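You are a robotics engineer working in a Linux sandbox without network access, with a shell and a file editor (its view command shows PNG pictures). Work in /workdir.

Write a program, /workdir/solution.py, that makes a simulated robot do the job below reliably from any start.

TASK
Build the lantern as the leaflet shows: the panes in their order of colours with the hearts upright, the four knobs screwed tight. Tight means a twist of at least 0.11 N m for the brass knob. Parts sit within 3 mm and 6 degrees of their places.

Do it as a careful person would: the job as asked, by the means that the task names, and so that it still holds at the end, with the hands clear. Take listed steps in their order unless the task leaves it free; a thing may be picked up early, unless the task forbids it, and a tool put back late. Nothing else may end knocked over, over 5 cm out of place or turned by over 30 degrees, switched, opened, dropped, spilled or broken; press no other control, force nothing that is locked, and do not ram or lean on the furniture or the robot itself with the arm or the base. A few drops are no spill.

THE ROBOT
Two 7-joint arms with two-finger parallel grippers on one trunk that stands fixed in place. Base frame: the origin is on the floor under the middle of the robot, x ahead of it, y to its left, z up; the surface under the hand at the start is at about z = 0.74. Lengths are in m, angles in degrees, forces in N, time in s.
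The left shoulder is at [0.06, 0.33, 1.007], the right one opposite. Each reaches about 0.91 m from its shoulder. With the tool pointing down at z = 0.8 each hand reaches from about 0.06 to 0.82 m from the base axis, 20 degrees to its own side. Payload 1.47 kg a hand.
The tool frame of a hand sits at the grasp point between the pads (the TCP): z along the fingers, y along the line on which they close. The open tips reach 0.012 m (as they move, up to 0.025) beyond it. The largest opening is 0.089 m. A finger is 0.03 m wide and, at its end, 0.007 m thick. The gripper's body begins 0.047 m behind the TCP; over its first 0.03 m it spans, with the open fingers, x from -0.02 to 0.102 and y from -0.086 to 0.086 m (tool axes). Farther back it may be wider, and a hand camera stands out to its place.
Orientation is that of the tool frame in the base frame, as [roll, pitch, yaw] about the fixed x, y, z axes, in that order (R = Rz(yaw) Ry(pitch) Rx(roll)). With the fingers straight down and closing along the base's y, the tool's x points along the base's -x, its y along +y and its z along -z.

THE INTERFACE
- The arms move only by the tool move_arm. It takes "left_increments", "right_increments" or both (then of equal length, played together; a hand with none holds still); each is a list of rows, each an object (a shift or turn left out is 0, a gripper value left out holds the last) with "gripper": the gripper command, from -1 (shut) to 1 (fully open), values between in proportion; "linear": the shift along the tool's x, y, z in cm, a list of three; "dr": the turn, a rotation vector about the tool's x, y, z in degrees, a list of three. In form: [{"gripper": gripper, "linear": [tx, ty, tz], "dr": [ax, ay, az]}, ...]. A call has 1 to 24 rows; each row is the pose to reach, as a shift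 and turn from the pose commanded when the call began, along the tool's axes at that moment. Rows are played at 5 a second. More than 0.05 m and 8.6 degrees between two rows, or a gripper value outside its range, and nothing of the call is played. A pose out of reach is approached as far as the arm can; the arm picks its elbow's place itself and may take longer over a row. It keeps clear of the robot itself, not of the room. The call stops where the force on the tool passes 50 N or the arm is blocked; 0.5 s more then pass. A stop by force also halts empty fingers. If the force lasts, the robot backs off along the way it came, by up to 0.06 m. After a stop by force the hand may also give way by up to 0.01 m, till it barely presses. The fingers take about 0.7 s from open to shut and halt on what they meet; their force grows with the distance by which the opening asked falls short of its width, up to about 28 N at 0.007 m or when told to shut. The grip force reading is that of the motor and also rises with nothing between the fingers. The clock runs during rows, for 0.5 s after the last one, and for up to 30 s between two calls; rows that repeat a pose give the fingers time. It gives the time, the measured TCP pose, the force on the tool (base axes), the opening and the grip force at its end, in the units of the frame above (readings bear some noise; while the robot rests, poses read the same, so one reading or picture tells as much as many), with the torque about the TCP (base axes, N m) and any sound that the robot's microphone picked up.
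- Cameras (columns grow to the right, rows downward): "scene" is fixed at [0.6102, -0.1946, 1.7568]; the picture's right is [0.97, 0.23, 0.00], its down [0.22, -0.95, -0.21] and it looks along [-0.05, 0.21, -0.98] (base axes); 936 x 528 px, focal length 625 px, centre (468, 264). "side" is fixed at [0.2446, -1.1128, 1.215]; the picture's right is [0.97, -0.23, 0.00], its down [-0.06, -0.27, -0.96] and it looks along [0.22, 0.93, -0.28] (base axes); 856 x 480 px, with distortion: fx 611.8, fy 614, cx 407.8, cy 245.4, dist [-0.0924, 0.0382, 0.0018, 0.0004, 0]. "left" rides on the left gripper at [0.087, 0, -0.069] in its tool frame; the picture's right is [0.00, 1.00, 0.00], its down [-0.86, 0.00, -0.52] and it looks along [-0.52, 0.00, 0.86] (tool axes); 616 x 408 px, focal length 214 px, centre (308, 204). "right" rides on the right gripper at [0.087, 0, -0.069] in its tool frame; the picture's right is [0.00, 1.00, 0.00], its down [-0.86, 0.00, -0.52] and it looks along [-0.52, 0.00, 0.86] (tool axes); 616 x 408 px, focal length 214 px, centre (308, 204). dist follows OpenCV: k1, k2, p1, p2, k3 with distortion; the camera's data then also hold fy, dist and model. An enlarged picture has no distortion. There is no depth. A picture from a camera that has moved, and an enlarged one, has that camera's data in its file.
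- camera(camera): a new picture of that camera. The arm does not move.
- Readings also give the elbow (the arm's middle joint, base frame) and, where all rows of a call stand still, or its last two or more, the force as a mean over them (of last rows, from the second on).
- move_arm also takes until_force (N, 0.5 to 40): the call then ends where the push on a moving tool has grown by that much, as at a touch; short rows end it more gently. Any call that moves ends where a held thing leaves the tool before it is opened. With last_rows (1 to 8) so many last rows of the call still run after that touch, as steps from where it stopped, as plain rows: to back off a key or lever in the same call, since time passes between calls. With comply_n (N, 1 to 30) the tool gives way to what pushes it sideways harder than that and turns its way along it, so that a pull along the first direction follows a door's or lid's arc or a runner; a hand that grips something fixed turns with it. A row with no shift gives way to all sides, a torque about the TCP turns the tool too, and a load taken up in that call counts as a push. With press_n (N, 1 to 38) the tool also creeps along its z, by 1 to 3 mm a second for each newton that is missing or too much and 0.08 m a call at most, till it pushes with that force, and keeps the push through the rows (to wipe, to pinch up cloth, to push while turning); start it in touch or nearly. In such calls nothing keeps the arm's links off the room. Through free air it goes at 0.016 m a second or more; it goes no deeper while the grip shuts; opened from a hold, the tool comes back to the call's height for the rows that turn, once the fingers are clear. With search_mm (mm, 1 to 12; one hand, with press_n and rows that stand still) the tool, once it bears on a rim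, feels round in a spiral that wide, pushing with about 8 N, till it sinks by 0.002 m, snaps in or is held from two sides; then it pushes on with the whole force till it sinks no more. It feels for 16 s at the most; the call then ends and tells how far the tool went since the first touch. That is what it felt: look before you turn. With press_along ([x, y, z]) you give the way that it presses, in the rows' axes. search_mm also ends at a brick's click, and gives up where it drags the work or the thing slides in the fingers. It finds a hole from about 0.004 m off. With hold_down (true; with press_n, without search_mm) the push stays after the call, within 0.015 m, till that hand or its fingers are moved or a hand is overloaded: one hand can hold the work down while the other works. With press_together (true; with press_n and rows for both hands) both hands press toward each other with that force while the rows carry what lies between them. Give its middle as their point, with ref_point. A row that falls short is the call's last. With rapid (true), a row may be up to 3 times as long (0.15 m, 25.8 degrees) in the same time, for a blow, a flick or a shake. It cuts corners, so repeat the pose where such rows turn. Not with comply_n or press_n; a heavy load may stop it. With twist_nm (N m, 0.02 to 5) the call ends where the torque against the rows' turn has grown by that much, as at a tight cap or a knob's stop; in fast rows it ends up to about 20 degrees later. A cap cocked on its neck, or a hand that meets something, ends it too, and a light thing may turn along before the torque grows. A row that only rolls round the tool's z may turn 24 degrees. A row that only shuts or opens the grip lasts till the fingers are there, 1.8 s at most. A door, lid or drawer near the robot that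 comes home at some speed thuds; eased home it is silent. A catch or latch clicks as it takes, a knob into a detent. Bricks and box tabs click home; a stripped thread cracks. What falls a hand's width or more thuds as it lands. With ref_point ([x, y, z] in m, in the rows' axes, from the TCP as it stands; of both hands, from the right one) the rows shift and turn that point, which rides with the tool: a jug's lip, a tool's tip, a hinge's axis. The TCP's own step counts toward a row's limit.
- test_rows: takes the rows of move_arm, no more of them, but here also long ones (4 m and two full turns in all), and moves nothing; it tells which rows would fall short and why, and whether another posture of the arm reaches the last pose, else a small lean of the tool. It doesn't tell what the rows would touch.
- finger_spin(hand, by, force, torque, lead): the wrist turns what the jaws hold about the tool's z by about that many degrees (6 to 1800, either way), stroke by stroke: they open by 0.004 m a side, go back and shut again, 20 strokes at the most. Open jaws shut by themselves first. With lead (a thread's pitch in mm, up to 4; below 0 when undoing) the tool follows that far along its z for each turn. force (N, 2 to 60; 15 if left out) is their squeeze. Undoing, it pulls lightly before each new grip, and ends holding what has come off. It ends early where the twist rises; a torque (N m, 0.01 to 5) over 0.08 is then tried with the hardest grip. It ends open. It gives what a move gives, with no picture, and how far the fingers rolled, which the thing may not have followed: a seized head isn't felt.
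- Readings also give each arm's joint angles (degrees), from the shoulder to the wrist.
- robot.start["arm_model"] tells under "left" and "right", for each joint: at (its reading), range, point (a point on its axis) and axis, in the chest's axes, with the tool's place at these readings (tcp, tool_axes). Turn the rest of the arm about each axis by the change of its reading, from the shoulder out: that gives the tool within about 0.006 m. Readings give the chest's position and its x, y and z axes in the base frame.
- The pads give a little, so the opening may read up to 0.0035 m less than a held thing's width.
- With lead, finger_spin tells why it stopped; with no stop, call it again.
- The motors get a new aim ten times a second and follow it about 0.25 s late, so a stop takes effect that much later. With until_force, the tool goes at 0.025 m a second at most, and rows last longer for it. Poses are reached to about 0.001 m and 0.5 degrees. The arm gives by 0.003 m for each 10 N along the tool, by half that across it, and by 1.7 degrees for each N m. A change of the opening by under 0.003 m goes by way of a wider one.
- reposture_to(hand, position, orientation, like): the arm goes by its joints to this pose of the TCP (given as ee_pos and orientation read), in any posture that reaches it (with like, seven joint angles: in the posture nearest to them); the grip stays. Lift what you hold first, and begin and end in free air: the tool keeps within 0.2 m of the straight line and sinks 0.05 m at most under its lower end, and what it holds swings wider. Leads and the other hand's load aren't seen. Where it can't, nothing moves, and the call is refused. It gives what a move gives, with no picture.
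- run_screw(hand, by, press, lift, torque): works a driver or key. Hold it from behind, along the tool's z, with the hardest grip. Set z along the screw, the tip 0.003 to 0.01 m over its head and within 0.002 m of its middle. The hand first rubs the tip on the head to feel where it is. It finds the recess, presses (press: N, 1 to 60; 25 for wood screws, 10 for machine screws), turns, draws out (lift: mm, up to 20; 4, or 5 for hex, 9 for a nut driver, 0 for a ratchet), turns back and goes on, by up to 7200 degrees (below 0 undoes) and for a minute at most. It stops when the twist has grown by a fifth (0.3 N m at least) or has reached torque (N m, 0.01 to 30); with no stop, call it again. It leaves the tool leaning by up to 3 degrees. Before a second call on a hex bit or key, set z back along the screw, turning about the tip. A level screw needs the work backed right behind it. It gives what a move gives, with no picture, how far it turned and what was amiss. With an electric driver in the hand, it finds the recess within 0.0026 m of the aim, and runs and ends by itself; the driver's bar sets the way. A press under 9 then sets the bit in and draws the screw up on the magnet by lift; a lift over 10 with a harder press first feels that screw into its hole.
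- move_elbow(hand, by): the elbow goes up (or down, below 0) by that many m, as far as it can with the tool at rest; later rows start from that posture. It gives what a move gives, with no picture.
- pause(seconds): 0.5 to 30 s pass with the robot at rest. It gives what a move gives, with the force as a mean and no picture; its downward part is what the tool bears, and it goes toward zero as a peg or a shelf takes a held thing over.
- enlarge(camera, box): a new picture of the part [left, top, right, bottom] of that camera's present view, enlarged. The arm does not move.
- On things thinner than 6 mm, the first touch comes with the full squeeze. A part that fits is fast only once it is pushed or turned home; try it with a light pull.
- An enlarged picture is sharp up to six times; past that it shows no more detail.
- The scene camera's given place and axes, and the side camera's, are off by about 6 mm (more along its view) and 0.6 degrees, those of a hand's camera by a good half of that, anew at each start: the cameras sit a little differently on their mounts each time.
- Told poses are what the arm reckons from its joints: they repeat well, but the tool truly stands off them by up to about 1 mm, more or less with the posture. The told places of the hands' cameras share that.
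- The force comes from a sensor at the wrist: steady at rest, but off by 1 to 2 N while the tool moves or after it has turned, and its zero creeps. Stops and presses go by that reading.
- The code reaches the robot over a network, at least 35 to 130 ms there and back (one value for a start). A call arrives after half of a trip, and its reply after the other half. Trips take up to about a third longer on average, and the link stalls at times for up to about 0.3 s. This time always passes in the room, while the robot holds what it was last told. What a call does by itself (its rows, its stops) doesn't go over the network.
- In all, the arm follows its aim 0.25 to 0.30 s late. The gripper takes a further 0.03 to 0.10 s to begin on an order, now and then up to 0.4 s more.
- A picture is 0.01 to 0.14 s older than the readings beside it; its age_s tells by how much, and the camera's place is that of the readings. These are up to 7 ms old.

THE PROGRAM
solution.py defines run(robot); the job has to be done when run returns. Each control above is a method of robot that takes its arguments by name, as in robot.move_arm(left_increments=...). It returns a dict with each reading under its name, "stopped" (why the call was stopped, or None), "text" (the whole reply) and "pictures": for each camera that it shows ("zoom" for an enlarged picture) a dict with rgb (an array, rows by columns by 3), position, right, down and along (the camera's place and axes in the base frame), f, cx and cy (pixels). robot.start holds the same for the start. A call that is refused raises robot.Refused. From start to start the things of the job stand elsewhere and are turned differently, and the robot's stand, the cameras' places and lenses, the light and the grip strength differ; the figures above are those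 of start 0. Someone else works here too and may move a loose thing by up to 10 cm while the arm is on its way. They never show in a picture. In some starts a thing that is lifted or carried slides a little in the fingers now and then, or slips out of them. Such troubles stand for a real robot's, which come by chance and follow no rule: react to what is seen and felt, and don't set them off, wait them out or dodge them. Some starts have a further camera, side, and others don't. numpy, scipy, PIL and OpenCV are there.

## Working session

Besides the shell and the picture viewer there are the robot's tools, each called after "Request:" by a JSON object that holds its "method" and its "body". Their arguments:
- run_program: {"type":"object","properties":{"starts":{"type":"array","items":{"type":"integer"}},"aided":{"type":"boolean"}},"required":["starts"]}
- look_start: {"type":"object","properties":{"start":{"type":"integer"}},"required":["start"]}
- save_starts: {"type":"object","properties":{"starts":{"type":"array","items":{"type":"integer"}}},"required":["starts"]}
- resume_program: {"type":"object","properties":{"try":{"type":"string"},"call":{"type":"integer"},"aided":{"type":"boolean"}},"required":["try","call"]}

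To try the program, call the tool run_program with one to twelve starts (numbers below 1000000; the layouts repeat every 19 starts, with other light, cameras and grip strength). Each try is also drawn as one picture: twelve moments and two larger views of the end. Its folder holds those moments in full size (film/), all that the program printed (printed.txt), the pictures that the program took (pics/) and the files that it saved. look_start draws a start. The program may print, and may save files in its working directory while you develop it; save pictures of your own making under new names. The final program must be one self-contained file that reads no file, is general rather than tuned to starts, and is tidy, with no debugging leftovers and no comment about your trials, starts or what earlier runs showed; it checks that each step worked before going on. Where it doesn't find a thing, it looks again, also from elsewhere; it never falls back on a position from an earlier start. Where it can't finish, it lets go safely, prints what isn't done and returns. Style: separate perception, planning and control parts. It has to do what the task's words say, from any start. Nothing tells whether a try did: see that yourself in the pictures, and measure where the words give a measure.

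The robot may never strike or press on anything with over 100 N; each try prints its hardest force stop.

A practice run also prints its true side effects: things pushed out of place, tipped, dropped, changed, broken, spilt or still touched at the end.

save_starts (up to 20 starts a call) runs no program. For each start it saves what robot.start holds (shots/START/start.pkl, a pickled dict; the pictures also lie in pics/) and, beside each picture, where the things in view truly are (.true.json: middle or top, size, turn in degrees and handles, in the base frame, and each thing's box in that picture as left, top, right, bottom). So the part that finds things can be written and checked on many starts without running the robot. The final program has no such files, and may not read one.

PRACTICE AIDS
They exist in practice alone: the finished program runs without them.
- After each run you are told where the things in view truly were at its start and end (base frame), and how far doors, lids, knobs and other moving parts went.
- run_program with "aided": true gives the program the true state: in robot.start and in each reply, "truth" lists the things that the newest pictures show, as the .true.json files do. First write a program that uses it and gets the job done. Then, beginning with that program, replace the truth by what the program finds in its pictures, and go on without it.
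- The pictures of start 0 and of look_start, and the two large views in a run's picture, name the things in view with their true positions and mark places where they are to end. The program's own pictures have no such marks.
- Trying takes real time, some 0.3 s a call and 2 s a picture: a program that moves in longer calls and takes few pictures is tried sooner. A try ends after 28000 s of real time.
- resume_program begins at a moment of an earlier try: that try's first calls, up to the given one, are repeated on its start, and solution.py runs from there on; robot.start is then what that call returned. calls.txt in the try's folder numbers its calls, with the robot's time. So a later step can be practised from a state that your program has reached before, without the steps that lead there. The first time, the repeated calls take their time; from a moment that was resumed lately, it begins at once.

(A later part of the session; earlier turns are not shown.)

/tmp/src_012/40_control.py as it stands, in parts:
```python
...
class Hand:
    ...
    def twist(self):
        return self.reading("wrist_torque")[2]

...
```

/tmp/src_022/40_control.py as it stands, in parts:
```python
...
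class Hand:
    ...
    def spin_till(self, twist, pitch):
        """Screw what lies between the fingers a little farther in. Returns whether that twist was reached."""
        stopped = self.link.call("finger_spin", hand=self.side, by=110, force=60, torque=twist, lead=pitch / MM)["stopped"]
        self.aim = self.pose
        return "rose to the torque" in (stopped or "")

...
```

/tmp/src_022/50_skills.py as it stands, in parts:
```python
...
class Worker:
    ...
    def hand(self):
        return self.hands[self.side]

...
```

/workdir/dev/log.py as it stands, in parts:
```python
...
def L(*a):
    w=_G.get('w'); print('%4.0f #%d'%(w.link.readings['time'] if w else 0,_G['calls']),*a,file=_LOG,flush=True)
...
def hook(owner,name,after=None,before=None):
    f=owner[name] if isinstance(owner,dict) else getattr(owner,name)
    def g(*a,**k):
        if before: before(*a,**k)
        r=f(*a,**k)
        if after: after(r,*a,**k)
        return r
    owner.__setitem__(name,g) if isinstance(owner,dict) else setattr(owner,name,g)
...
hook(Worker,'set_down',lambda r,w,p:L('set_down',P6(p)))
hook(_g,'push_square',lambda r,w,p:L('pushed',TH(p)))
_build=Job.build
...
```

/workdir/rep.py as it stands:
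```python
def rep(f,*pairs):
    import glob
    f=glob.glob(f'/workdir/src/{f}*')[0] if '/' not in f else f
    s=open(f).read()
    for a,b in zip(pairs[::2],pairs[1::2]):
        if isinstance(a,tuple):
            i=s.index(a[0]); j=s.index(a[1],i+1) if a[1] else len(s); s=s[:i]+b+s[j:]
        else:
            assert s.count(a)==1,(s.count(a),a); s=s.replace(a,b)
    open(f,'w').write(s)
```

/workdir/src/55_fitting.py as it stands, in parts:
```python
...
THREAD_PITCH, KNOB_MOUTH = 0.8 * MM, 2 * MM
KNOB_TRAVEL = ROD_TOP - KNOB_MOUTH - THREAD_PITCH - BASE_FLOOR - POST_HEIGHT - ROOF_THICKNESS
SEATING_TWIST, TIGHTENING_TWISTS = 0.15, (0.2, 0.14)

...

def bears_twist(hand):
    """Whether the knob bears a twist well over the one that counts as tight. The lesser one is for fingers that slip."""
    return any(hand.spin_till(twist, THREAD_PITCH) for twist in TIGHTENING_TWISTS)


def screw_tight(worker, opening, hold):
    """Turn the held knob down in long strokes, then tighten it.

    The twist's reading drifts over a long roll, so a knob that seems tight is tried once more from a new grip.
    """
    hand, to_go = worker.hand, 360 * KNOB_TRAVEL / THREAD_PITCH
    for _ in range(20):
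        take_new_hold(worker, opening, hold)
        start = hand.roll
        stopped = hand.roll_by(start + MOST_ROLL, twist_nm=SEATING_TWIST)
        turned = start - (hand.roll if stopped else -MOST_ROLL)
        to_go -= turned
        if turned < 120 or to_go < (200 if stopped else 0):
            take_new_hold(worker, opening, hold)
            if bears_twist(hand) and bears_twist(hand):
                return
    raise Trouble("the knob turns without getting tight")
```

```bash
cd /workdir && python3 - <<'E'
from rep import rep
rep('55','SEATING_TWIST, TIGHTENING_TWISTS = 0.15, (0.2, 0.14)','SEATING_TWIST, FULL_TWIST = 0.15, 0.24',
('def bears_twist(','    hand, to_go = '),'''def gets_tight(hand):
    """Seat the knob, then turn it on from a new grip till it bears the full twist or the fingers slip on it."""
    def bears(twist):
        return hand.spin_till(twist, THREAD_PITCH)

    return bears(SEATING_TWIST) and (bears(FULL_TWIST) or bears(SEATING_TWIST))


def screw_tight(worker, opening, hold):
    """Turn the held knob down in long strokes and tighten it. The twist's reading drifts, and may end a stroke early."""
''','if bears_twist(hand) and bears_twist(hand):','if gets_tight(hand):')
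rep('dev/log.py',"hook(_g,'push_square'","hook(_g,'seat',lambda r,w,g:L('seat %.1f'%(r*1000)))\nhook(_g,'push_square'")
E
sed -n '/^def take_new_hold/,$p' src/55_fitting.py; ./build.sh dev/log.py; timeout 250 python3 dev/plansim.py 0 10 2>&1 | tail -3 | cut -c1-300
```

```text
def take_new_hold(worker, opening, hold):
    """Open, roll back as far as the wrist goes, centre on the position of the pose hold and shut on the knob."""
    hand = worker.hand
    if hand.roll < MOST_ROLL - 20:
        hand.grip(opening)
        worker.expect_free(hand.roll_by(hand.roll - MOST_ROLL, rest=2))
    if apart(hand.pose, hold) > 0.7 * MM:
        worker.expect_free(hand.go(moved(hand.aim, (hold - hand.pose)[:3, 3]), step=GENTLE))
    if abs(hand.grip(0.0) - KNOB_WIDTH) > 3.5 * MM:
        raise Lost("the fingers have lost the knob")


def gets_tight(hand):
    """Seat the knob, then turn it on from a new grip till it bears the full twist or the fingers slip on it."""
    def bears(twist):
        return hand.spin_till(twist, THREAD_PITCH)

    return bears(SEATING_TWIST) and (bears(FULL_TWIST) or bears(SEATING_TWIST))


def screw_tight(worker, opening, hold):
    """Turn the held knob down in long strokes and tighten it. The twist's reading drifts, and may end a stroke early."""
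    hand, to_go = worker.hand, 360 * KNOB_TRAVEL / THREAD_PITCH
    for _ in range(20):
        take_new_hold(worker, opening, hold)
        start = hand.roll
        stopped = hand.roll_by(start + MOST_ROLL, twist_nm=SEATING_TWIST)
        turned = start - (hand.roll if stopped else -MOST_ROLL)
        to_go -= turned
        if turned < 120 or to_go < (200 if stopped else 0):
            take_new_hold(worker, opening, hold)
            if gets_tight(hand):
                return
    raise Trouble("the knob turns without getting tight")
0 slide[-35.   0.] left 0 pL1 pL1 pL1 pL1 tL5 bR4 gR2 yR1 rR1 sq2 sq1 sq1 sq1 rL4 kR3 kR1 kR1 kR4/20>20 >0 kR1 st[room 20/19 reach 238 lean 55 yaw -98 roll -127|work 78 108] st[room 20/19 reach 171 lean 55 yaw 82 roll 109|work 84 120] 4s
10 pL1 pL1 pL1 pL1 tL1 bR4 gR2 yR1 rR1 sq1 sq1 sq1 sq1 rL4 kL1 kL1 kR3 kR6 st[room 18/19 reach 297 lean 55 yaw -105 roll -141|work 131 108] st[room 18/19 reach 189 lean 55 yaw 75 roll 99|work 111 123] 2s
```

```bash
cd /workdir && sed -i 's/twist_nm=SEATING_TWIST/twist_nm=STROKE_TWIST/; s/^SEATING_TWIST, FULL_TWIST = 0.15, 0.24/STROKE_TWIST, SEATING_TWIST, FULL_TWIST = 0.15, 0.14, 0.24/' src/55_fitting.py && grep -n TWIST src/*.py && ./build.sh dev/log.py
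```

```text
src/55_fitting.py:10:STROKE_TWIST, SEATING_TWIST, FULL_TWIST = 0.15, 0.14, 0.24
src/55_fitting.py:118:    hand.roll_by(hand.roll + MOST_ROLL, twist_nm=STROKE_TWIST)
src/55_fitting.py:148:    return bears(SEATING_TWIST) and (bears(FULL_TWIST) or bears(SEATING_TWIST))
src/55_fitting.py:157:        stopped = hand.roll_by(start + MOST_ROLL, twist_nm=STROKE_TWIST)
```

Request:
{"method": "run_program", "body": {"starts": [382,390,391,392,393,394,395,396,397,398]}}

```text
start 382: the program ran to its end; ended at 1441 s after 658 calls; force stops 0; side effects: none; picture: runs/023_start382/film.png
truly, at the start (base frame, m): lantern base middle [0.567, 0.075, 0.806], turned 112.0 degrees; grooved post middle [0.575, 0.274, 0.802], turned -87.0 degrees; grooved post middle [0.578, 0.214, 0.802], turned 3.0 degrees; grooved post middle [0.635, 0.277, 0.802], turned -87.0 degrees; grooved post middle [0.638, 0.217, 0.802], turned -177.0 degrees; red pane middle [0.567, -0.11, 0.799], turned -90.0 degrees; yellow pane middle [0.477, -0.11, 0.799], turned -90.0 degrees; blue pane middle [0.613, -0.11, 0.799], turned -90.0 degrees; green pane middle [0.523, -0.11, 0.799], turned -90.0 degrees; battery tea light middle [0.48, 0.202, 0.759], turned 124.0 degrees; roof frame middle [0.655, 0.393, 0.764], turned -84.0 degrees; brass knob middle [0.644, -0.034, 0.753], turned -145.0 degrees; brass knob middle [0.505, -0.213, 0.753], turned 28.0 degrees; brass knob middle [0.618, -0.177, 0.753], turned -87.0 degrees; brass knob middle [0.562, -0.226, 0.753], turned 98.0 degrees; pane rack middle [0.545, -0.11, 0.754], turned -90.0 degrees
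truly, at the end (base frame, m): lantern base middle [0.552, 0.056, 0.806], turned 115.0 degrees; grooved post middle [0.531, -0.003, 0.808], turned 27.0 degrees; grooved post middle [0.493, 0.078, 0.808], turned -65.0 degrees; grooved post middle [0.575, 0.116, 0.808], turned -155.0 degrees; grooved post middle [0.612, 0.034, 0.808], turned 114.0 degrees; red pane middle [0.512, 0.038, 0.807], turned -65.0 degrees; yellow pane middle [0.572, 0.016, 0.807], turned -156.0 degrees; blue pane middle [0.594, 0.076, 0.807], turned -66.0 degrees; green pane middle [0.534, 0.098, 0.807], turned -155.0 degrees; battery tea light middle [0.553, 0.056, 0.777], turned 104.0 degrees; roof frame middle [0.553, 0.056, 0.862], turned -156.0 degrees; brass knob middle [0.493, 0.078, 0.879], turned -128.0 degrees; brass knob middle [0.575, 0.115, 0.879], turned 82.0 degrees; brass knob middle [0.53, -0.004, 0.879], turned -65.0 degrees; brass knob middle [0.612, 0.034, 0.879], turned -37.0 degrees
The lantern is built and its four knobs are tight.

start 390: the program ran to its end; ended at 1278 s after 564 calls; force stops 0; side effects: none; picture: runs/023_start390/film.png
truly, at the start (base frame, m): lantern base middle [0.525, 0.054, 0.806], turned -105.0 degrees; grooved post middle [0.578, 0.235, 0.802], turned -94.0 degrees; grooved post middle [0.574, 0.176, 0.802], turned -4.0 degrees; grooved post middle [0.637, 0.231, 0.802], turned -94.0 degrees; grooved post middle [0.633, 0.171, 0.802], turned 176.0 degrees; red pane middle [0.579, -0.15, 0.799], turned -91.0 degrees; yellow pane middle [0.489, -0.149, 0.799], turned -91.0 degrees; blue pane middle [0.624, -0.15, 0.799], turned -91.0 degrees; green pane middle [0.534, -0.149, 0.799], turned -91.0 degrees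; battery tea light middle [0.506, 0.212, 0.759], turned 152.0 degrees; roof frame middle [0.619, 0.408, 0.764], turned -97.0 degrees; brass knob middle [0.648, 0.022, 0.753], turned -115.0 degrees; brass knob middle [0.48, -0.07, 0.753], turned -3.0 degrees; brass knob middle [0.552, -0.238, 0.753], turned -54.0 degrees; brass knob middle [0.42, -0.116, 0.753], turned -95.0 degrees; post stand middle [0.606, 0.203, 0.757], turned -94.0 degrees
truly, at the end (base frame, m): lantern base middle [0.529, 0.055, 0.806], turned -107.0 degrees; grooved post middle [0.499, 0.112, 0.808], turned -107.0 degrees; grooved post middle [0.585, 0.085, 0.808], turned 163.0 degrees; grooved post middle [0.473, 0.026, 0.808], turned -16.0 degrees; grooved post middle [0.559, -0.001, 0.808], turned 73.0 degrees; red pane middle [0.487, 0.069, 0.807], turned -107.0 degrees; yellow pane middle [0.517, 0.013, 0.807], turned -17.0 degrees; blue pane middle [0.572, 0.042, 0.807], turned -107.0 degrees; green pane middle [0.543, 0.098, 0.807], turned -17.0 degrees; battery tea light middle [0.53, 0.055, 0.777], turned 165.0 degrees; roof frame middle [0.53, 0.056, 0.862], turned -107.0 degrees; brass knob middle [0.499, 0.111, 0.879], turned 11.0 degrees; brass knob middle [0.559, -0.001, 0.879], turned -165.0 degrees; brass knob middle [0.472, 0.025, 0.879], turned 162.0 degrees; brass knob middle [0.585, 0.085, 0.879], turned -133.0 degrees; roof rest middle [0.619, 0.408, 0.75], turned -97.0 degrees
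The lantern is built and its four knobs are tight.

start 391: the program ran to its end; ended at 1358 s after 622 calls; force stops 0; side effects: none; picture: runs/023_start391/film.png
truly, at the start (base frame, m): lantern base middle [0.669, -0.01, 0.806], turned -49.0 degrees; grooved post middle [0.589, 0.193, 0.802], turned -108.0 degrees; grooved post middle [0.571, 0.136, 0.802], turned -18.0 degrees; grooved post middle [0.646, 0.175, 0.802], turned -108.0 degrees; grooved post middle [0.628, 0.118, 0.802], turned 162.0 degrees; red pane middle [0.703, -0.154, 0.799], turned -85.0 degrees; yellow pane middle [0.614, -0.161, 0.799], turned -85.0 degrees; blue pane middle [0.748, -0.15, 0.799], turned -85.0 degrees; green pane middle [0.658, -0.157, 0.799], turned -85.0 degrees; battery tea light middle [0.545, -0.025, 0.759], turned -2.0 degrees; roof frame middle [0.637, 0.319, 0.764], turned -108.0 degrees; brass knob middle [0.726, -0.293, 0.753], turned -143.0 degrees; brass knob middle [0.676, -0.236, 0.753], turned -38.0 degrees; brass knob middle [0.54, -0.172, 0.753], turned -125.0 degrees; brass knob middle [0.572, -0.278, 0.753], turned 50.0 degrees; post stand middle [0.609, 0.156, 0.757], turned -108.0 degrees
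truly, at the end (base frame, m): lantern base middle [0.58, 0.018, 0.806], turned -92.0 degrees; grooved post middle [0.534, -0.026, 0.808], turned -2.0 degrees; grooved post middle [0.624, -0.03, 0.808], turned 88.0 degrees; grooved post middle [0.537, 0.064, 0.808], turned -92.0 degrees; grooved post middle [0.627, 0.06, 0.808], turned 180.0 degrees; red pane middle [0.536, 0.019, 0.807], turned -92.0 degrees; yellow pane middle [0.579, -0.028, 0.807], turned -2.0 degrees; blue pane middle [0.626, 0.015, 0.807], turned -93.0 degrees; green pane middle [0.582, 0.062, 0.807], turned -2.0 degrees; battery tea light middle [0.58, 0.018, 0.777], turned -34.0 degrees; roof frame middle [0.581, 0.017, 0.862], turned 178.0 degrees; brass knob middle [0.533, -0.026, 0.879], turned 29.0 degrees; brass knob middle [0.537, 0.064, 0.879], turned 121.0 degrees; brass knob middle [0.627, 0.061, 0.879], turned -62.0 degrees; brass knob middle [0.623, -0.029, 0.879], turned -50.0 degrees
Trouble: the tea light has moved.
Trouble: the tea light is not where it was seen.
The lantern is built and its four knobs are tight.

start 392: the program ran to its end; ended at 1789 s after 815 calls; force stops 0; side effects: none; picture: runs/023_start392/film.png
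truly, at the start (base frame, m): lantern base middle [0.637, 0.191, 0.806], turned -100.0 degrees; grooved post middle [0.609, 0.37, 0.802], turned -78.0 degrees; grooved post middle [0.621, 0.311, 0.802], turned 12.0 degrees; grooved post middle [0.667, 0.382, 0.802], turned -78.0 degrees; grooved post middle [0.68, 0.324, 0.802], turned -168.0 degrees; red pane middle [0.587, -0.01, 0.799], turned -96.0 degrees; yellow pane middle [0.498, 0.0, 0.799], turned -96.0 degrees; blue pane middle [0.632, -0.015, 0.799], turned -96.0 degrees; green pane middle [0.542, -0.005, 0.799], turned -96.0 degrees; battery tea light middle [0.514, 0.223, 0.759], turned -142.0 degrees; roof frame middle [0.622, 0.5, 0.764], turned -95.0 degrees; brass knob middle [0.719, -0.136, 0.753], turned -150.0 degrees; brass knob middle [0.599, -0.091, 0.753], turned 162.0 degrees; brass knob middle [0.516, -0.1, 0.753], turned -14.0 degrees; brass knob middle [0.558, -0.158, 0.753], turned 139.0 degrees; pane rack middle [0.565, -0.007, 0.754], turned -96.0 degrees
truly, at the end (base frame, m): lantern base middle [0.529, 0.107, 0.806], turned -90.0 degrees; grooved post middle [0.484, 0.151, 0.808], turned -88.0 degrees; grooved post middle [0.484, 0.062, 0.808], turned 0.0 degrees; grooved post middle [0.574, 0.152, 0.808], turned 179.0 degrees; grooved post middle [0.573, 0.062, 0.808], turned 91.0 degrees; red pane middle [0.485, 0.107, 0.807], turned -91.0 degrees; yellow pane middle [0.529, 0.062, 0.807], turned 0.0 degrees; blue pane middle [0.573, 0.107, 0.807], turned -90.0 degrees; green pane middle [0.529, 0.152, 0.807], turned 0.0 degrees; battery tea light middle [0.53, 0.107, 0.777], turned 173.0 degrees; roof frame middle [0.529, 0.107, 0.862], turned 180.0 degrees; brass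 knob middle [0.484, 0.152, 0.879], turned -1.0 degrees; brass knob middle [0.483, 0.062, 0.879], turned -162.0 degrees; brass knob middle [0.573, 0.061, 0.879], turned -164.0 degrees; brass knob middle [0.574, 0.151, 0.879], turned 152.0 degrees; roof rest middle [0.622, 0.5, 0.75], turned -95.0 degrees
Trouble: the post slipped out of the fingers.
Trouble: the knob has moved.
Trouble: the knob is not where it was seen.
The lantern is built and its four knobs are tight.

start 393: the program ran to its end; ended at 1322 s after 549 calls; force stops 0; side effects: none; picture: runs/023_start393/film.png
truly, at the start (base frame, m): lantern base middle [0.54, 0.044, 0.806], turned -15.0 degrees; grooved post middle [0.481, 0.25, 0.802], turned -101.0 degrees; grooved post middle [0.469, 0.192, 0.802], turned -11.0 degrees; grooved post middle [0.54, 0.239, 0.802], turned -101.0 degrees; grooved post middle [0.528, 0.18, 0.802], turned 169.0 degrees; red pane middle [0.596, -0.102, 0.799], turned -90.0 degrees; yellow pane middle [0.506, -0.102, 0.799], turned -90.0 degrees; blue pane middle [0.641, -0.103, 0.799], turned -90.0 degrees; green pane middle [0.551, -0.102, 0.799], turned -90.0 degrees; battery tea light middle [0.415, 0.008, 0.759], turned 174.0 degrees; roof frame middle [0.651, 0.388, 0.764], turned -69.0 degrees; brass knob middle [0.691, -0.236, 0.753], turned -62.0 degrees; brass knob middle [0.573, -0.249, 0.753], turned 75.0 degrees; brass knob middle [0.686, -0.182, 0.753], turned 62.0 degrees; brass knob middle [0.426, -0.185, 0.753], turned -127.0 degrees; pane rack middle [0.574, -0.102, 0.754], turned -90.0 degrees
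truly, at the end (base frame, m): lantern base middle [0.544, 0.045, 0.806], turned -17.0 degrees; grooved post middle [0.6, 0.076, 0.808], turned 163.0 degrees; grooved post middle [0.488, 0.015, 0.808], turned -13.0 degrees; grooved post middle [0.575, -0.011, 0.808], turned 73.0 degrees; grooved post middle [0.514, 0.101, 0.808], turned -107.0 degrees; red pane middle [0.501, 0.059, 0.807], turned -107.0 degrees; yellow pane middle [0.532, 0.002, 0.807], turned -17.0 degrees; blue pane middle [0.588, 0.033, 0.807], turned -106.0 degrees; green pane middle [0.558, 0.089, 0.807], turned -17.0 degrees; battery tea light middle [0.545, 0.045, 0.777], turned -172.0 degrees; roof frame middle [0.545, 0.045, 0.862], turned -107.0 degrees; brass knob middle [0.488, 0.015, 0.879], turned 15.0 degrees; brass knob middle [0.574, -0.011, 0.879], turned -112.0 degrees; brass knob middle [0.514, 0.101, 0.879], turned -123.0 degrees; brass knob middle [0.6, 0.075, 0.879], turned -117.0 degrees
The lantern is built and its four knobs are tight.

start 394: the program ran to its end; ended at 1345 s after 590 calls; force stops 0; side effects: none; picture: runs/023_start394/film.png
truly, at the start (base frame, m): lantern base middle [0.589, 0.049, 0.806], turned -87.0 degrees; grooved post middle [0.544, 0.216, 0.802], turned -93.0 degrees; grooved post middle [0.541, 0.156, 0.802], turned -3.0 degrees; grooved post middle [0.604, 0.213, 0.802], turned -93.0 degrees; grooved post middle [0.601, 0.153, 0.802], turned 177.0 degrees; red pane middle [0.595, -0.157, 0.799], turned -85.0 degrees; yellow pane middle [0.505, -0.165, 0.799], turned -85.0 degrees; blue pane middle [0.64, -0.153, 0.799], turned -85.0 degrees; green pane middle [0.55, -0.161, 0.799], turned -85.0 degrees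; battery tea light middle [0.441, -0.008, 0.759], turned -154.0 degrees; roof frame middle [0.651, 0.362, 0.764], turned -82.0 degrees; brass knob middle [0.63, -0.261, 0.753], turned -154.0 degrees; brass knob middle [0.535, -0.077, 0.753], turned -166.0 degrees; brass knob middle [0.513, -0.249, 0.753], turned 164.0 degrees; brass knob middle [0.435, -0.281, 0.753], turned -118.0 degrees; pane rack middle [0.573, -0.159, 0.754], turned -85.0 degrees
truly, at the end (base frame, m): lantern base middle [0.561, 0.036, 0.806], turned -88.0 degrees; grooved post middle [0.607, -0.008, 0.808], turned 92.0 degrees; grooved post middle [0.518, -0.01, 0.808], turned 2.0 degrees; grooved post middle [0.605, 0.083, 0.808], turned -178.0 degrees; grooved post middle [0.515, 0.08, 0.808], turned -88.0 degrees; red pane middle [0.517, 0.036, 0.807], turned -88.0 degrees; yellow pane middle [0.563, -0.009, 0.807], turned 1.0 degrees; blue pane middle [0.606, 0.038, 0.807], turned -88.0 degrees; green pane middle [0.56, 0.082, 0.807], turned 1.0 degrees; battery tea light middle [0.562, 0.036, 0.777], turned -108.0 degrees; roof frame middle [0.561, 0.036, 0.862], turned -88.0 degrees; brass knob middle [0.517, -0.01, 0.879], turned 23.0 degrees; brass knob middle [0.514, 0.08, 0.879], turned -102.0 degrees; brass knob middle [0.607, -0.007, 0.879], turned 15.0 degrees; brass knob middle [0.604, 0.083, 0.879], turned 172.0 degrees
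Trouble: the base didn't slide all the way.
The lantern is built and its four knobs are tight.

start 395: the program ran to its end; ended at 1423 s after 615 calls; force stops 0; side effects: none; picture: runs/023_start395/film.png
truly, at the start (base frame, m): lantern base middle [0.599, 0.034, 0.806], turned -92.0 degrees; grooved post middle [0.513, 0.285, 0.802], turned -92.0 degrees; grooved post middle [0.511, 0.225, 0.802], turned -2.0 degrees; grooved post middle [0.573, 0.283, 0.802], turned -92.0 degrees; grooved post middle [0.571, 0.223, 0.802], turned 178.0 degrees; red pane middle [0.548, -0.124, 0.799], turned -98.0 degrees; yellow pane middle [0.459, -0.111, 0.799], turned -98.0 degrees; blue pane middle [0.592, -0.13, 0.799], turned -98.0 degrees; green pane middle [0.503, -0.117, 0.799], turned -98.0 degrees; battery tea light middle [0.521, 0.159, 0.759], turned -130.0 degrees; roof frame middle [0.584, 0.4, 0.764], turned -96.0 degrees; brass knob middle [0.494, -0.041, 0.753], turned -24.0 degrees; brass knob middle [0.55, -0.243, 0.753], turned -33.0 degrees; brass knob middle [0.473, -0.222, 0.753], turned 108.0 degrees; brass knob middle [0.47, 0.025, 0.753], turned -155.0 degrees; post stand middle [0.542, 0.254, 0.757], turned -92.0 degrees
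truly, at the end (base frame, m): lantern base middle [0.575, 0.013, 0.806], turned -94.0 degrees; grooved post middle [0.528, -0.029, 0.808], turned -3.0 degrees; grooved post middle [0.533, 0.061, 0.808], turned -94.0 degrees; grooved post middle [0.623, 0.055, 0.808], turned 176.0 degrees; grooved post middle [0.617, -0.035, 0.808], turned 86.0 degrees; red pane middle [0.53, 0.016, 0.807], turned -94.0 degrees; yellow pane middle [0.572, -0.031, 0.807], turned -4.0 degrees; blue pane middle [0.62, 0.011, 0.807], turned -94.0 degrees; green pane middle [0.579, 0.058, 0.807], turned 177.0 degrees; battery tea light middle [0.575, 0.014, 0.777], turned -134.0 degrees; roof frame middle [0.576, 0.013, 0.862], turned -94.0 degrees; brass knob middle [0.527, -0.029, 0.879], turned -177.0 degrees; brass knob middle [0.623, 0.055, 0.879], turned 93.0 degrees; brass knob middle [0.617, -0.035, 0.879], turned -40.0 degrees; brass knob middle [0.533, 0.061, 0.879], turned 156.0 degrees; roof rest middle [0.584, 0.4, 0.75], turned -96.0 degrees
The lantern is built and its four knobs are tight.

start 396: the program ran to its end; ended at 1563 s after 706 calls; force stops 0; side effects: none; picture: runs/023_start396/film.png
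truly, at the start (base frame, m): lantern base middle [0.531, -0.042, 0.806], turned -108.0 degrees; grooved post middle [0.566, 0.163, 0.802], turned -93.0 degrees; grooved post middle [0.563, 0.103, 0.802], turned -3.0 degrees; grooved post middle [0.626, 0.16, 0.802], turned -93.0 degrees; grooved post middle [0.623, 0.1, 0.802], turned 177.0 degrees; red pane middle [0.579, -0.254, 0.799], turned -104.0 degrees; yellow pane middle [0.492, -0.233, 0.799], turned -104.0 degrees; blue pane middle [0.623, -0.265, 0.799], turned -104.0 degrees; green pane middle [0.535, -0.244, 0.799], turned -104.0 degrees; battery tea light middle [0.707, 0.216, 0.759], turned -173.0 degrees; roof frame middle [0.486, 0.293, 0.764], turned -73.0 degrees; brass knob middle [0.752, -0.341, 0.753], turned -135.0 degrees; brass knob middle [0.73, -0.282, 0.753], turned 84.0 degrees; brass knob middle [0.51, -0.16, 0.753], turned -105.0 degrees; brass knob middle [0.514, -0.36, 0.753], turned 173.0 degrees
truly, at the end (base frame, m): lantern base middle [0.531, -0.041, 0.806], turned -108.0 degrees; grooved post middle [0.561, -0.098, 0.808], turned 72.0 degrees; grooved post middle [0.588, -0.012, 0.808], turned 161.0 degrees; grooved post middle [0.475, -0.07, 0.808], turned -16.0 degrees; grooved post middle [0.502, 0.015, 0.808], turned -109.0 degrees; red pane middle [0.488, -0.027, 0.807], turned -108.0 degrees; yellow pane middle [0.518, -0.084, 0.807], turned -18.0 degrees; blue pane middle [0.574, -0.055, 0.807], turned -107.0 degrees; green pane middle [0.545, 0.001, 0.807], turned -18.0 degrees; battery tea light middle [0.532, -0.041, 0.777], turned 169.0 degrees; roof frame middle [0.531, -0.041, 0.862], turned -107.0 degrees; brass knob middle [0.56, -0.098, 0.879], turned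 83.0 degrees; brass knob middle [0.474, -0.07, 0.879], turned -121.0 degrees; brass knob middle [0.502, 0.015, 0.879], turned -22.0 degrees; brass knob middle [0.588, -0.012, 0.879], turned 85.0 degrees; roof rest middle [0.486, 0.293, 0.75], turned -73.0 degrees
Trouble: the knob has moved.
Trouble: the knob is not where it was seen.
Trouble: nothing bears the knob.
The lantern is built and its four knobs are tight.

start 397: the program ran to its end; ended at 1432 s after 659 calls; force stops 0; side effects: none; picture: runs/023_start397/film.png
truly, at the start (base frame, m): lantern base middle [0.511, -0.054, 0.806], turned -143.0 degrees; grooved post middle [0.553, 0.129, 0.802], turned -92.0 degrees; grooved post middle [0.551, 0.069, 0.802], turned -2.0 degrees; grooved post middle [0.613, 0.127, 0.802], turned -92.0 degrees; grooved post middle [0.611, 0.067, 0.802], turned 178.0 degrees; red pane middle [0.606, -0.197, 0.799], turned -82.0 degrees; yellow pane middle [0.517, -0.21, 0.799], turned -82.0 degrees; blue pane middle [0.651, -0.191, 0.799], turned -82.0 degrees; green pane middle [0.562, -0.204, 0.799], turned -82.0 degrees; battery tea light middle [0.44, 0.128, 0.759], turned -50.0 degrees; roof frame middle [0.517, 0.294, 0.764], turned -81.0 degrees; brass knob middle [0.678, -0.275, 0.753], turned 126.0 degrees; brass knob middle [0.491, -0.288, 0.753], turned 127.0 degrees; brass knob middle [0.449, -0.263, 0.753], turned -85.0 degrees; brass knob middle [0.474, -0.345, 0.753], turned 23.0 degrees; post stand middle [0.582, 0.098, 0.757], turned -92.0 degrees
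truly, at the end (base frame, m): lantern base middle [0.514, -0.053, 0.806], turned -143.0 degrees; grooved post middle [0.506, -0.116, 0.808], turned 36.0 degrees; grooved post middle [0.451, -0.044, 0.808], turned -53.0 degrees; grooved post middle [0.523, 0.01, 0.808], turned -143.0 degrees; grooved post middle [0.577, -0.062, 0.808], turned 127.0 degrees; red pane middle [0.478, -0.08, 0.807], turned -53.0 degrees; yellow pane middle [0.542, -0.089, 0.807], turned -142.0 degrees; blue pane middle [0.55, -0.025, 0.807], turned -53.0 degrees; green pane middle [0.487, -0.016, 0.807], turned 37.0 degrees; battery tea light middle [0.515, -0.053, 0.777], turned -74.0 degrees; roof frame middle [0.514, -0.053, 0.862], turned -143.0 degrees; brass knob middle [0.451, -0.045, 0.879], turned -35.0 degrees; brass knob middle [0.577, -0.062, 0.879], turned -6.0 degrees; brass knob middle [0.523, 0.01, 0.879], turned -26.0 degrees; brass knob middle [0.506, -0.117, 0.879], turned -142.0 degrees; roof rest middle [0.517, 0.294, 0.75], turned -81.0 degrees
Trouble: the roof frame slipped out of the fingers.
Trouble: the roof frame slipped out of the fingers.
The lantern is built and its four knobs are tight.

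start 398: the program ran to its end; ended at 1682 s after 723 calls; force stops 0; side effects: none; picture: runs/023_start398/film.png
truly, at the start (base frame, m): lantern base middle [0.635, 0.083, 0.806], turned -73.0 degrees; grooved post middle [0.609, 0.277, 0.802], turned -85.0 degrees; grooved post middle [0.614, 0.218, 0.802], turned 5.0 degrees; grooved post middle [0.668, 0.282, 0.802], turned -85.0 degrees; grooved post middle [0.674, 0.223, 0.802], turned -175.0 degrees; red pane middle [0.651, -0.063, 0.799], turned -100.0 degrees; yellow pane middle [0.562, -0.047, 0.799], turned -100.0 degrees; blue pane middle [0.696, -0.07, 0.799], turned -100.0 degrees; green pane middle [0.607, -0.055, 0.799], turned -100.0 degrees; battery tea light middle [0.52, 0.115, 0.759], turned -100.0 degrees; roof frame middle [0.607, 0.421, 0.764], turned -120.0 degrees; brass knob middle [0.646, -0.175, 0.753], turned -137.0 degrees; brass knob middle [0.542, -0.143, 0.753], turned -9.0 degrees; brass knob middle [0.756, -0.156, 0.753], turned 53.0 degrees; brass knob middle [0.823, -0.136, 0.753], turned -101.0 degrees; post stand middle [0.641, 0.25, 0.757], turned -85.0 degrees
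truly, at the end (base frame, m): lantern base middle [0.585, 0.063, 0.806], turned -91.0 degrees; grooved post middle [0.629, 0.017, 0.808], turned 89.0 degrees; grooved post middle [0.63, 0.107, 0.808], turned 175.0 degrees; grooved post middle [0.54, 0.109, 0.808], turned -91.0 degrees; grooved post middle [0.539, 0.019, 0.808], turned -1.0 degrees; red pane middle [0.54, 0.064, 0.807], turned -90.0 degrees; yellow pane middle [0.584, 0.018, 0.807], turned 179.0 degrees; blue pane middle [0.629, 0.062, 0.807], turned -91.0 degrees; green pane middle [0.586, 0.108, 0.807], turned -1.0 degrees; battery tea light middle [0.586, 0.063, 0.777], turned 63.0 degrees; roof frame middle [0.585, 0.064, 0.862], turned 179.0 degrees; brass knob middle [0.629, 0.017, 0.879], turned 29.0 degrees; brass knob middle [0.631, 0.107, 0.879], turned -14.0 degrees; brass knob middle [0.539, 0.019, 0.879], turned -87.0 degrees; brass knob middle [0.541, 0.109, 0.879], turned 173.0 degrees; roof rest middle [0.607, 0.421, 0.75], turned -120.0 degrees
Trouble: the front right post doesn't sit in its place.
Trouble: the tea light slipped out of the fingers.
Trouble: the knob slipped out of the fingers.
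The lantern is built and its four knobs are tight.
```

```bash
cd /workdir; ls; ls runs | tail -25; wc -l src/*; cat build.sh; cat dev/twist.py
```

```text
build.sh
dev
mkresume.py
mont.py
pics
rep.py
runs
shots
solution.py
src
start0
v
020_start211
021_start212
021_start213
021_start214
021_start215
022_start380
022_start381
022_start382
022_start383
022_start384
022_start385
022_start386
022_start387
022_start388
022_start389
023_start382
023_start390
023_start391
023_start392
023_start393
023_start394
023_start395
023_start396
023_start397
023_start398
   116 src/00_head.py
   237 src/10_models.py
   402 src/20_perception.py
   290 src/25_finding.py
    64 src/27_cameras.py
    58 src/30_arm.py
   401 src/35_planning.py
   178 src/40_control.py
   357 src/50_skills.py
   164 src/55_fitting.py
   404 src/60_job.py
  2671 total
#!/bin/bash
cd /workdir
python3 - "$@" <<'P'
import sys,glob
parts=[open(f).read().strip('\n') for f in sorted(glob.glob('src/*.py'))+sys.argv[1:]]
open('solution.py','w').write('\n\n\n'.join(parts)+'\n')
P
python3 -m py_compile solution.py; rm -rf __pycache__
"""python3 dev/twist.py RUN < pasted 'start N: s1 s2 s3 s4 | base e1x e1y yaw ...' ; estimates knob turn from the true end yaws"""
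exec(open('/workdir/dev/common.py').read())
import re
for line in sys.stdin:
    n,rest=line.split(':'); vals=list(map(float,rest.split())); by=vals[0]; ends=np.array(vals[1:]).reshape(4,3); run=f'{sys.argv[1]}_start{n}'
    K=[t for t in truth_bench(int(n)%19).loose if t.shape is KNOB]; L=open(f'runs/{run}/log.txt').read(); out=[]
    VV=pickle.load(open(f'runs/{run}/views.pkl','rb')); bp=lambda r:[p for s,p in r['things'] if s=='base'][0]; endb=bp(VV[max(VV)])
    for part in L.split('===== install')[1:]:
        if 'knob' not in part.split('\n')[0]: continue
        part=part.split('=====')[0]; name=re.findall(r'inhand (v\d+)',part)[-1]; r=VV[name]; k=int(name[1:])
        while VV['v%03d'%k]['load']: k-=1
        pick=VV['v%03d'%k]['tool']; q=min(K,key=lambda t:apart(t.pose,pick))
        if apart(q.pose,pick)>.005 or 'catches False' in part: out.append('?'); continue
        y0=yaw_of(q.pose)+yaw_of(r['tool'])-yaw_of(pick)-yaw_of(bp(r)); at=apply(endb@inverse(bp(r)),r['tool'][:3,3])
        e=ends[np.linalg.norm(ends[:,:2]/1000-at[:2],axis=1).argmin()]; y1=e[2]-yaw_of(endb)
        a=2250+wrap(y0-y1-2250); out.append('%.0f(%.2f)'%(a,(a-2162)*.0018))
    print(n,*out)
```

```bash
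cd /workdir; grep ' seat ' runs/023*/log.txt | head -40; for d in runs/023*; do echo $d; cat $d/printed.txt | head -20; done
```

```text
runs/023_start382/log.txt: 134 #62 seat -0.1
runs/023_start382/log.txt: 172 #80 seat -0.2
runs/023_start382/log.txt: 222 #103 seat -0.4
runs/023_start382/log.txt: 261 #122 seat 0.9
runs/023_start382/log.txt: 297 #140 seat 0.9
runs/023_start382/log.txt: 346 #166 seat 0.1
runs/023_start382/log.txt: 392 #189 seat 0.6
runs/023_start382/log.txt: 438 #212 seat -0.4
runs/023_start382/log.txt: 479 #232 seat -0.3
runs/023_start382/log.txt: 521 #253 seat 0.4
runs/023_start390/log.txt: 126 #53 seat 0.1
runs/023_start390/log.txt: 171 #73 seat -0.2
runs/023_start390/log.txt: 214 #93 seat 0.1
runs/023_start390/log.txt: 257 #114 seat 0.3
runs/023_start390/log.txt: 291 #132 seat 0.5
runs/023_start390/log.txt: 348 #161 seat 0.3
runs/023_start390/log.txt: 392 #183 seat 0.3
runs/023_start390/log.txt: 435 #203 seat 0.2
runs/023_start390/log.txt: 483 #227 seat -0.3
runs/023_start390/log.txt: 553 #269 seat 0.9
runs/023_start391/log.txt: 170 #82 seat -0.6
runs/023_start391/log.txt: 215 #102 seat -0.0
runs/023_start391/log.txt: 257 #122 seat -0.1
runs/023_start391/log.txt: 299 #143 seat 0.5
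runs/023_start391/log.txt: 394 #192 seat 0.2
runs/023_start391/log.txt: 446 #219 seat 0.7
runs/023_start391/log.txt: 486 #239 seat -0.1
runs/023_start391/log.txt: 527 #259 seat 0.5
runs/023_start391/log.txt: 571 #282 seat 0.4
runs/023_start391/log.txt: 642 #323 seat 0.7
runs/023_start392/log.txt: 174 #84 seat -0.5
runs/023_start392/log.txt: 216 #103 seat 0.6
runs/023_start392/log.txt: 342 #152 seat 0.5
runs/023_start392/log.txt: 395 #180 seat -0.1
runs/023_start392/log.txt: 432 #198 seat 0.6
runs/023_start392/log.txt: 477 #221 seat 0.6
runs/023_start392/log.txt: 610 #269 seat -0.2
runs/023_start392/log.txt: 660 #294 seat 0.6
runs/023_start392/log.txt: 707 #318 seat 0.2
runs/023_start392/log.txt: 791 #367 seat -0.1
runs/023_start382
The lantern is built and its four knobs are tight.
runs/023_start390
The lantern is built and its four knobs are tight.
runs/023_start391
Trouble: the tea light has moved.
Trouble: the tea light is not where it was seen.
The lantern is built and its four knobs are tight.
runs/023_start392
Trouble: the post slipped out of the fingers.
Trouble: the knob has moved.
Trouble: the knob is not where it was seen.
The lantern is built and its four knobs are tight.
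runs/023_start393
The lantern is built and its four knobs are tight.
runs/023_start394
Trouble: the base didn't slide all the way.
The lantern is built and its four knobs are tight.
runs/023_start395
The lantern is built and its four knobs are tight.
runs/023_start396
Trouble: the knob has moved.
Trouble: the knob is not where it was seen.
Trouble: nothing bears the knob.
The lantern is built and its four knobs are tight.
runs/023_start397
Trouble: the roof frame slipped out of the fingers.
Trouble: the roof frame slipped out of the fingers.
The lantern is built and its four knobs are tight.
runs/023_start398
Trouble: the front right post doesn't sit in its place.
Trouble: the tea light slipped out of the fingers.
Trouble: the knob slipped out of the fingers.
The lantern is built and its four knobs are tight.
```

```bash
cd /workdir; python3 dev/twist.py 023 <<'E'
382: 0 493 78 -128 575 115 82 530 -4 -65 612 34 -37
390: 0 499 111 11 559 -1 -165 472 25 162 585 85 -133
391: 0 533 -26 29 537 64 121 627 61 -62 623 -29 -50
392: 0 484 152 -1 483 62 -162 573 61 -164 574 151 152
393: 0 488 15 15 574 -11 -112 514 101 -123 600 75 -117
394: 0 517 -10 23 514 80 -102 607 -7 15 604 83 172
395: 0 527 -29 -177 623 55 93 617 -35 -40 533 61 156
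396: 0 560 -98 83 474 -70 -121 502 15 -22 588 -12 85
397: 0 451 -45 -35 577 -62 -6 523 10 -26 506 -117 -142
398: 0 629 17 29 631 107 -14 539 19 -87 541 109 173
E
```

```text
382 2253(0.16) 2228(0.12) 2252(0.16) 2271(0.20)
390 2324(0.29) 2245(0.15) 2271(0.20) 2306(0.26)
391 2268(0.19) 2245(0.15) 2277(0.21) 2297(0.24)
392 2266(0.19) ? 2349(0.34) 2287(0.23)
393 2262(0.18) 2336(0.31) 2378(0.39) 2285(0.22)
394 2267(0.19) 2252(0.16) 2276(0.20) ?
395 2250(0.16) 2233(0.13) ? ?
396 2252(0.16) 2240(0.14) ? ?
397 2265(0.19) 2250(0.16) 2278(0.21) 2285(0.22)
398 2265(0.19) 2252(0.16) 2278(0.21) ?
```

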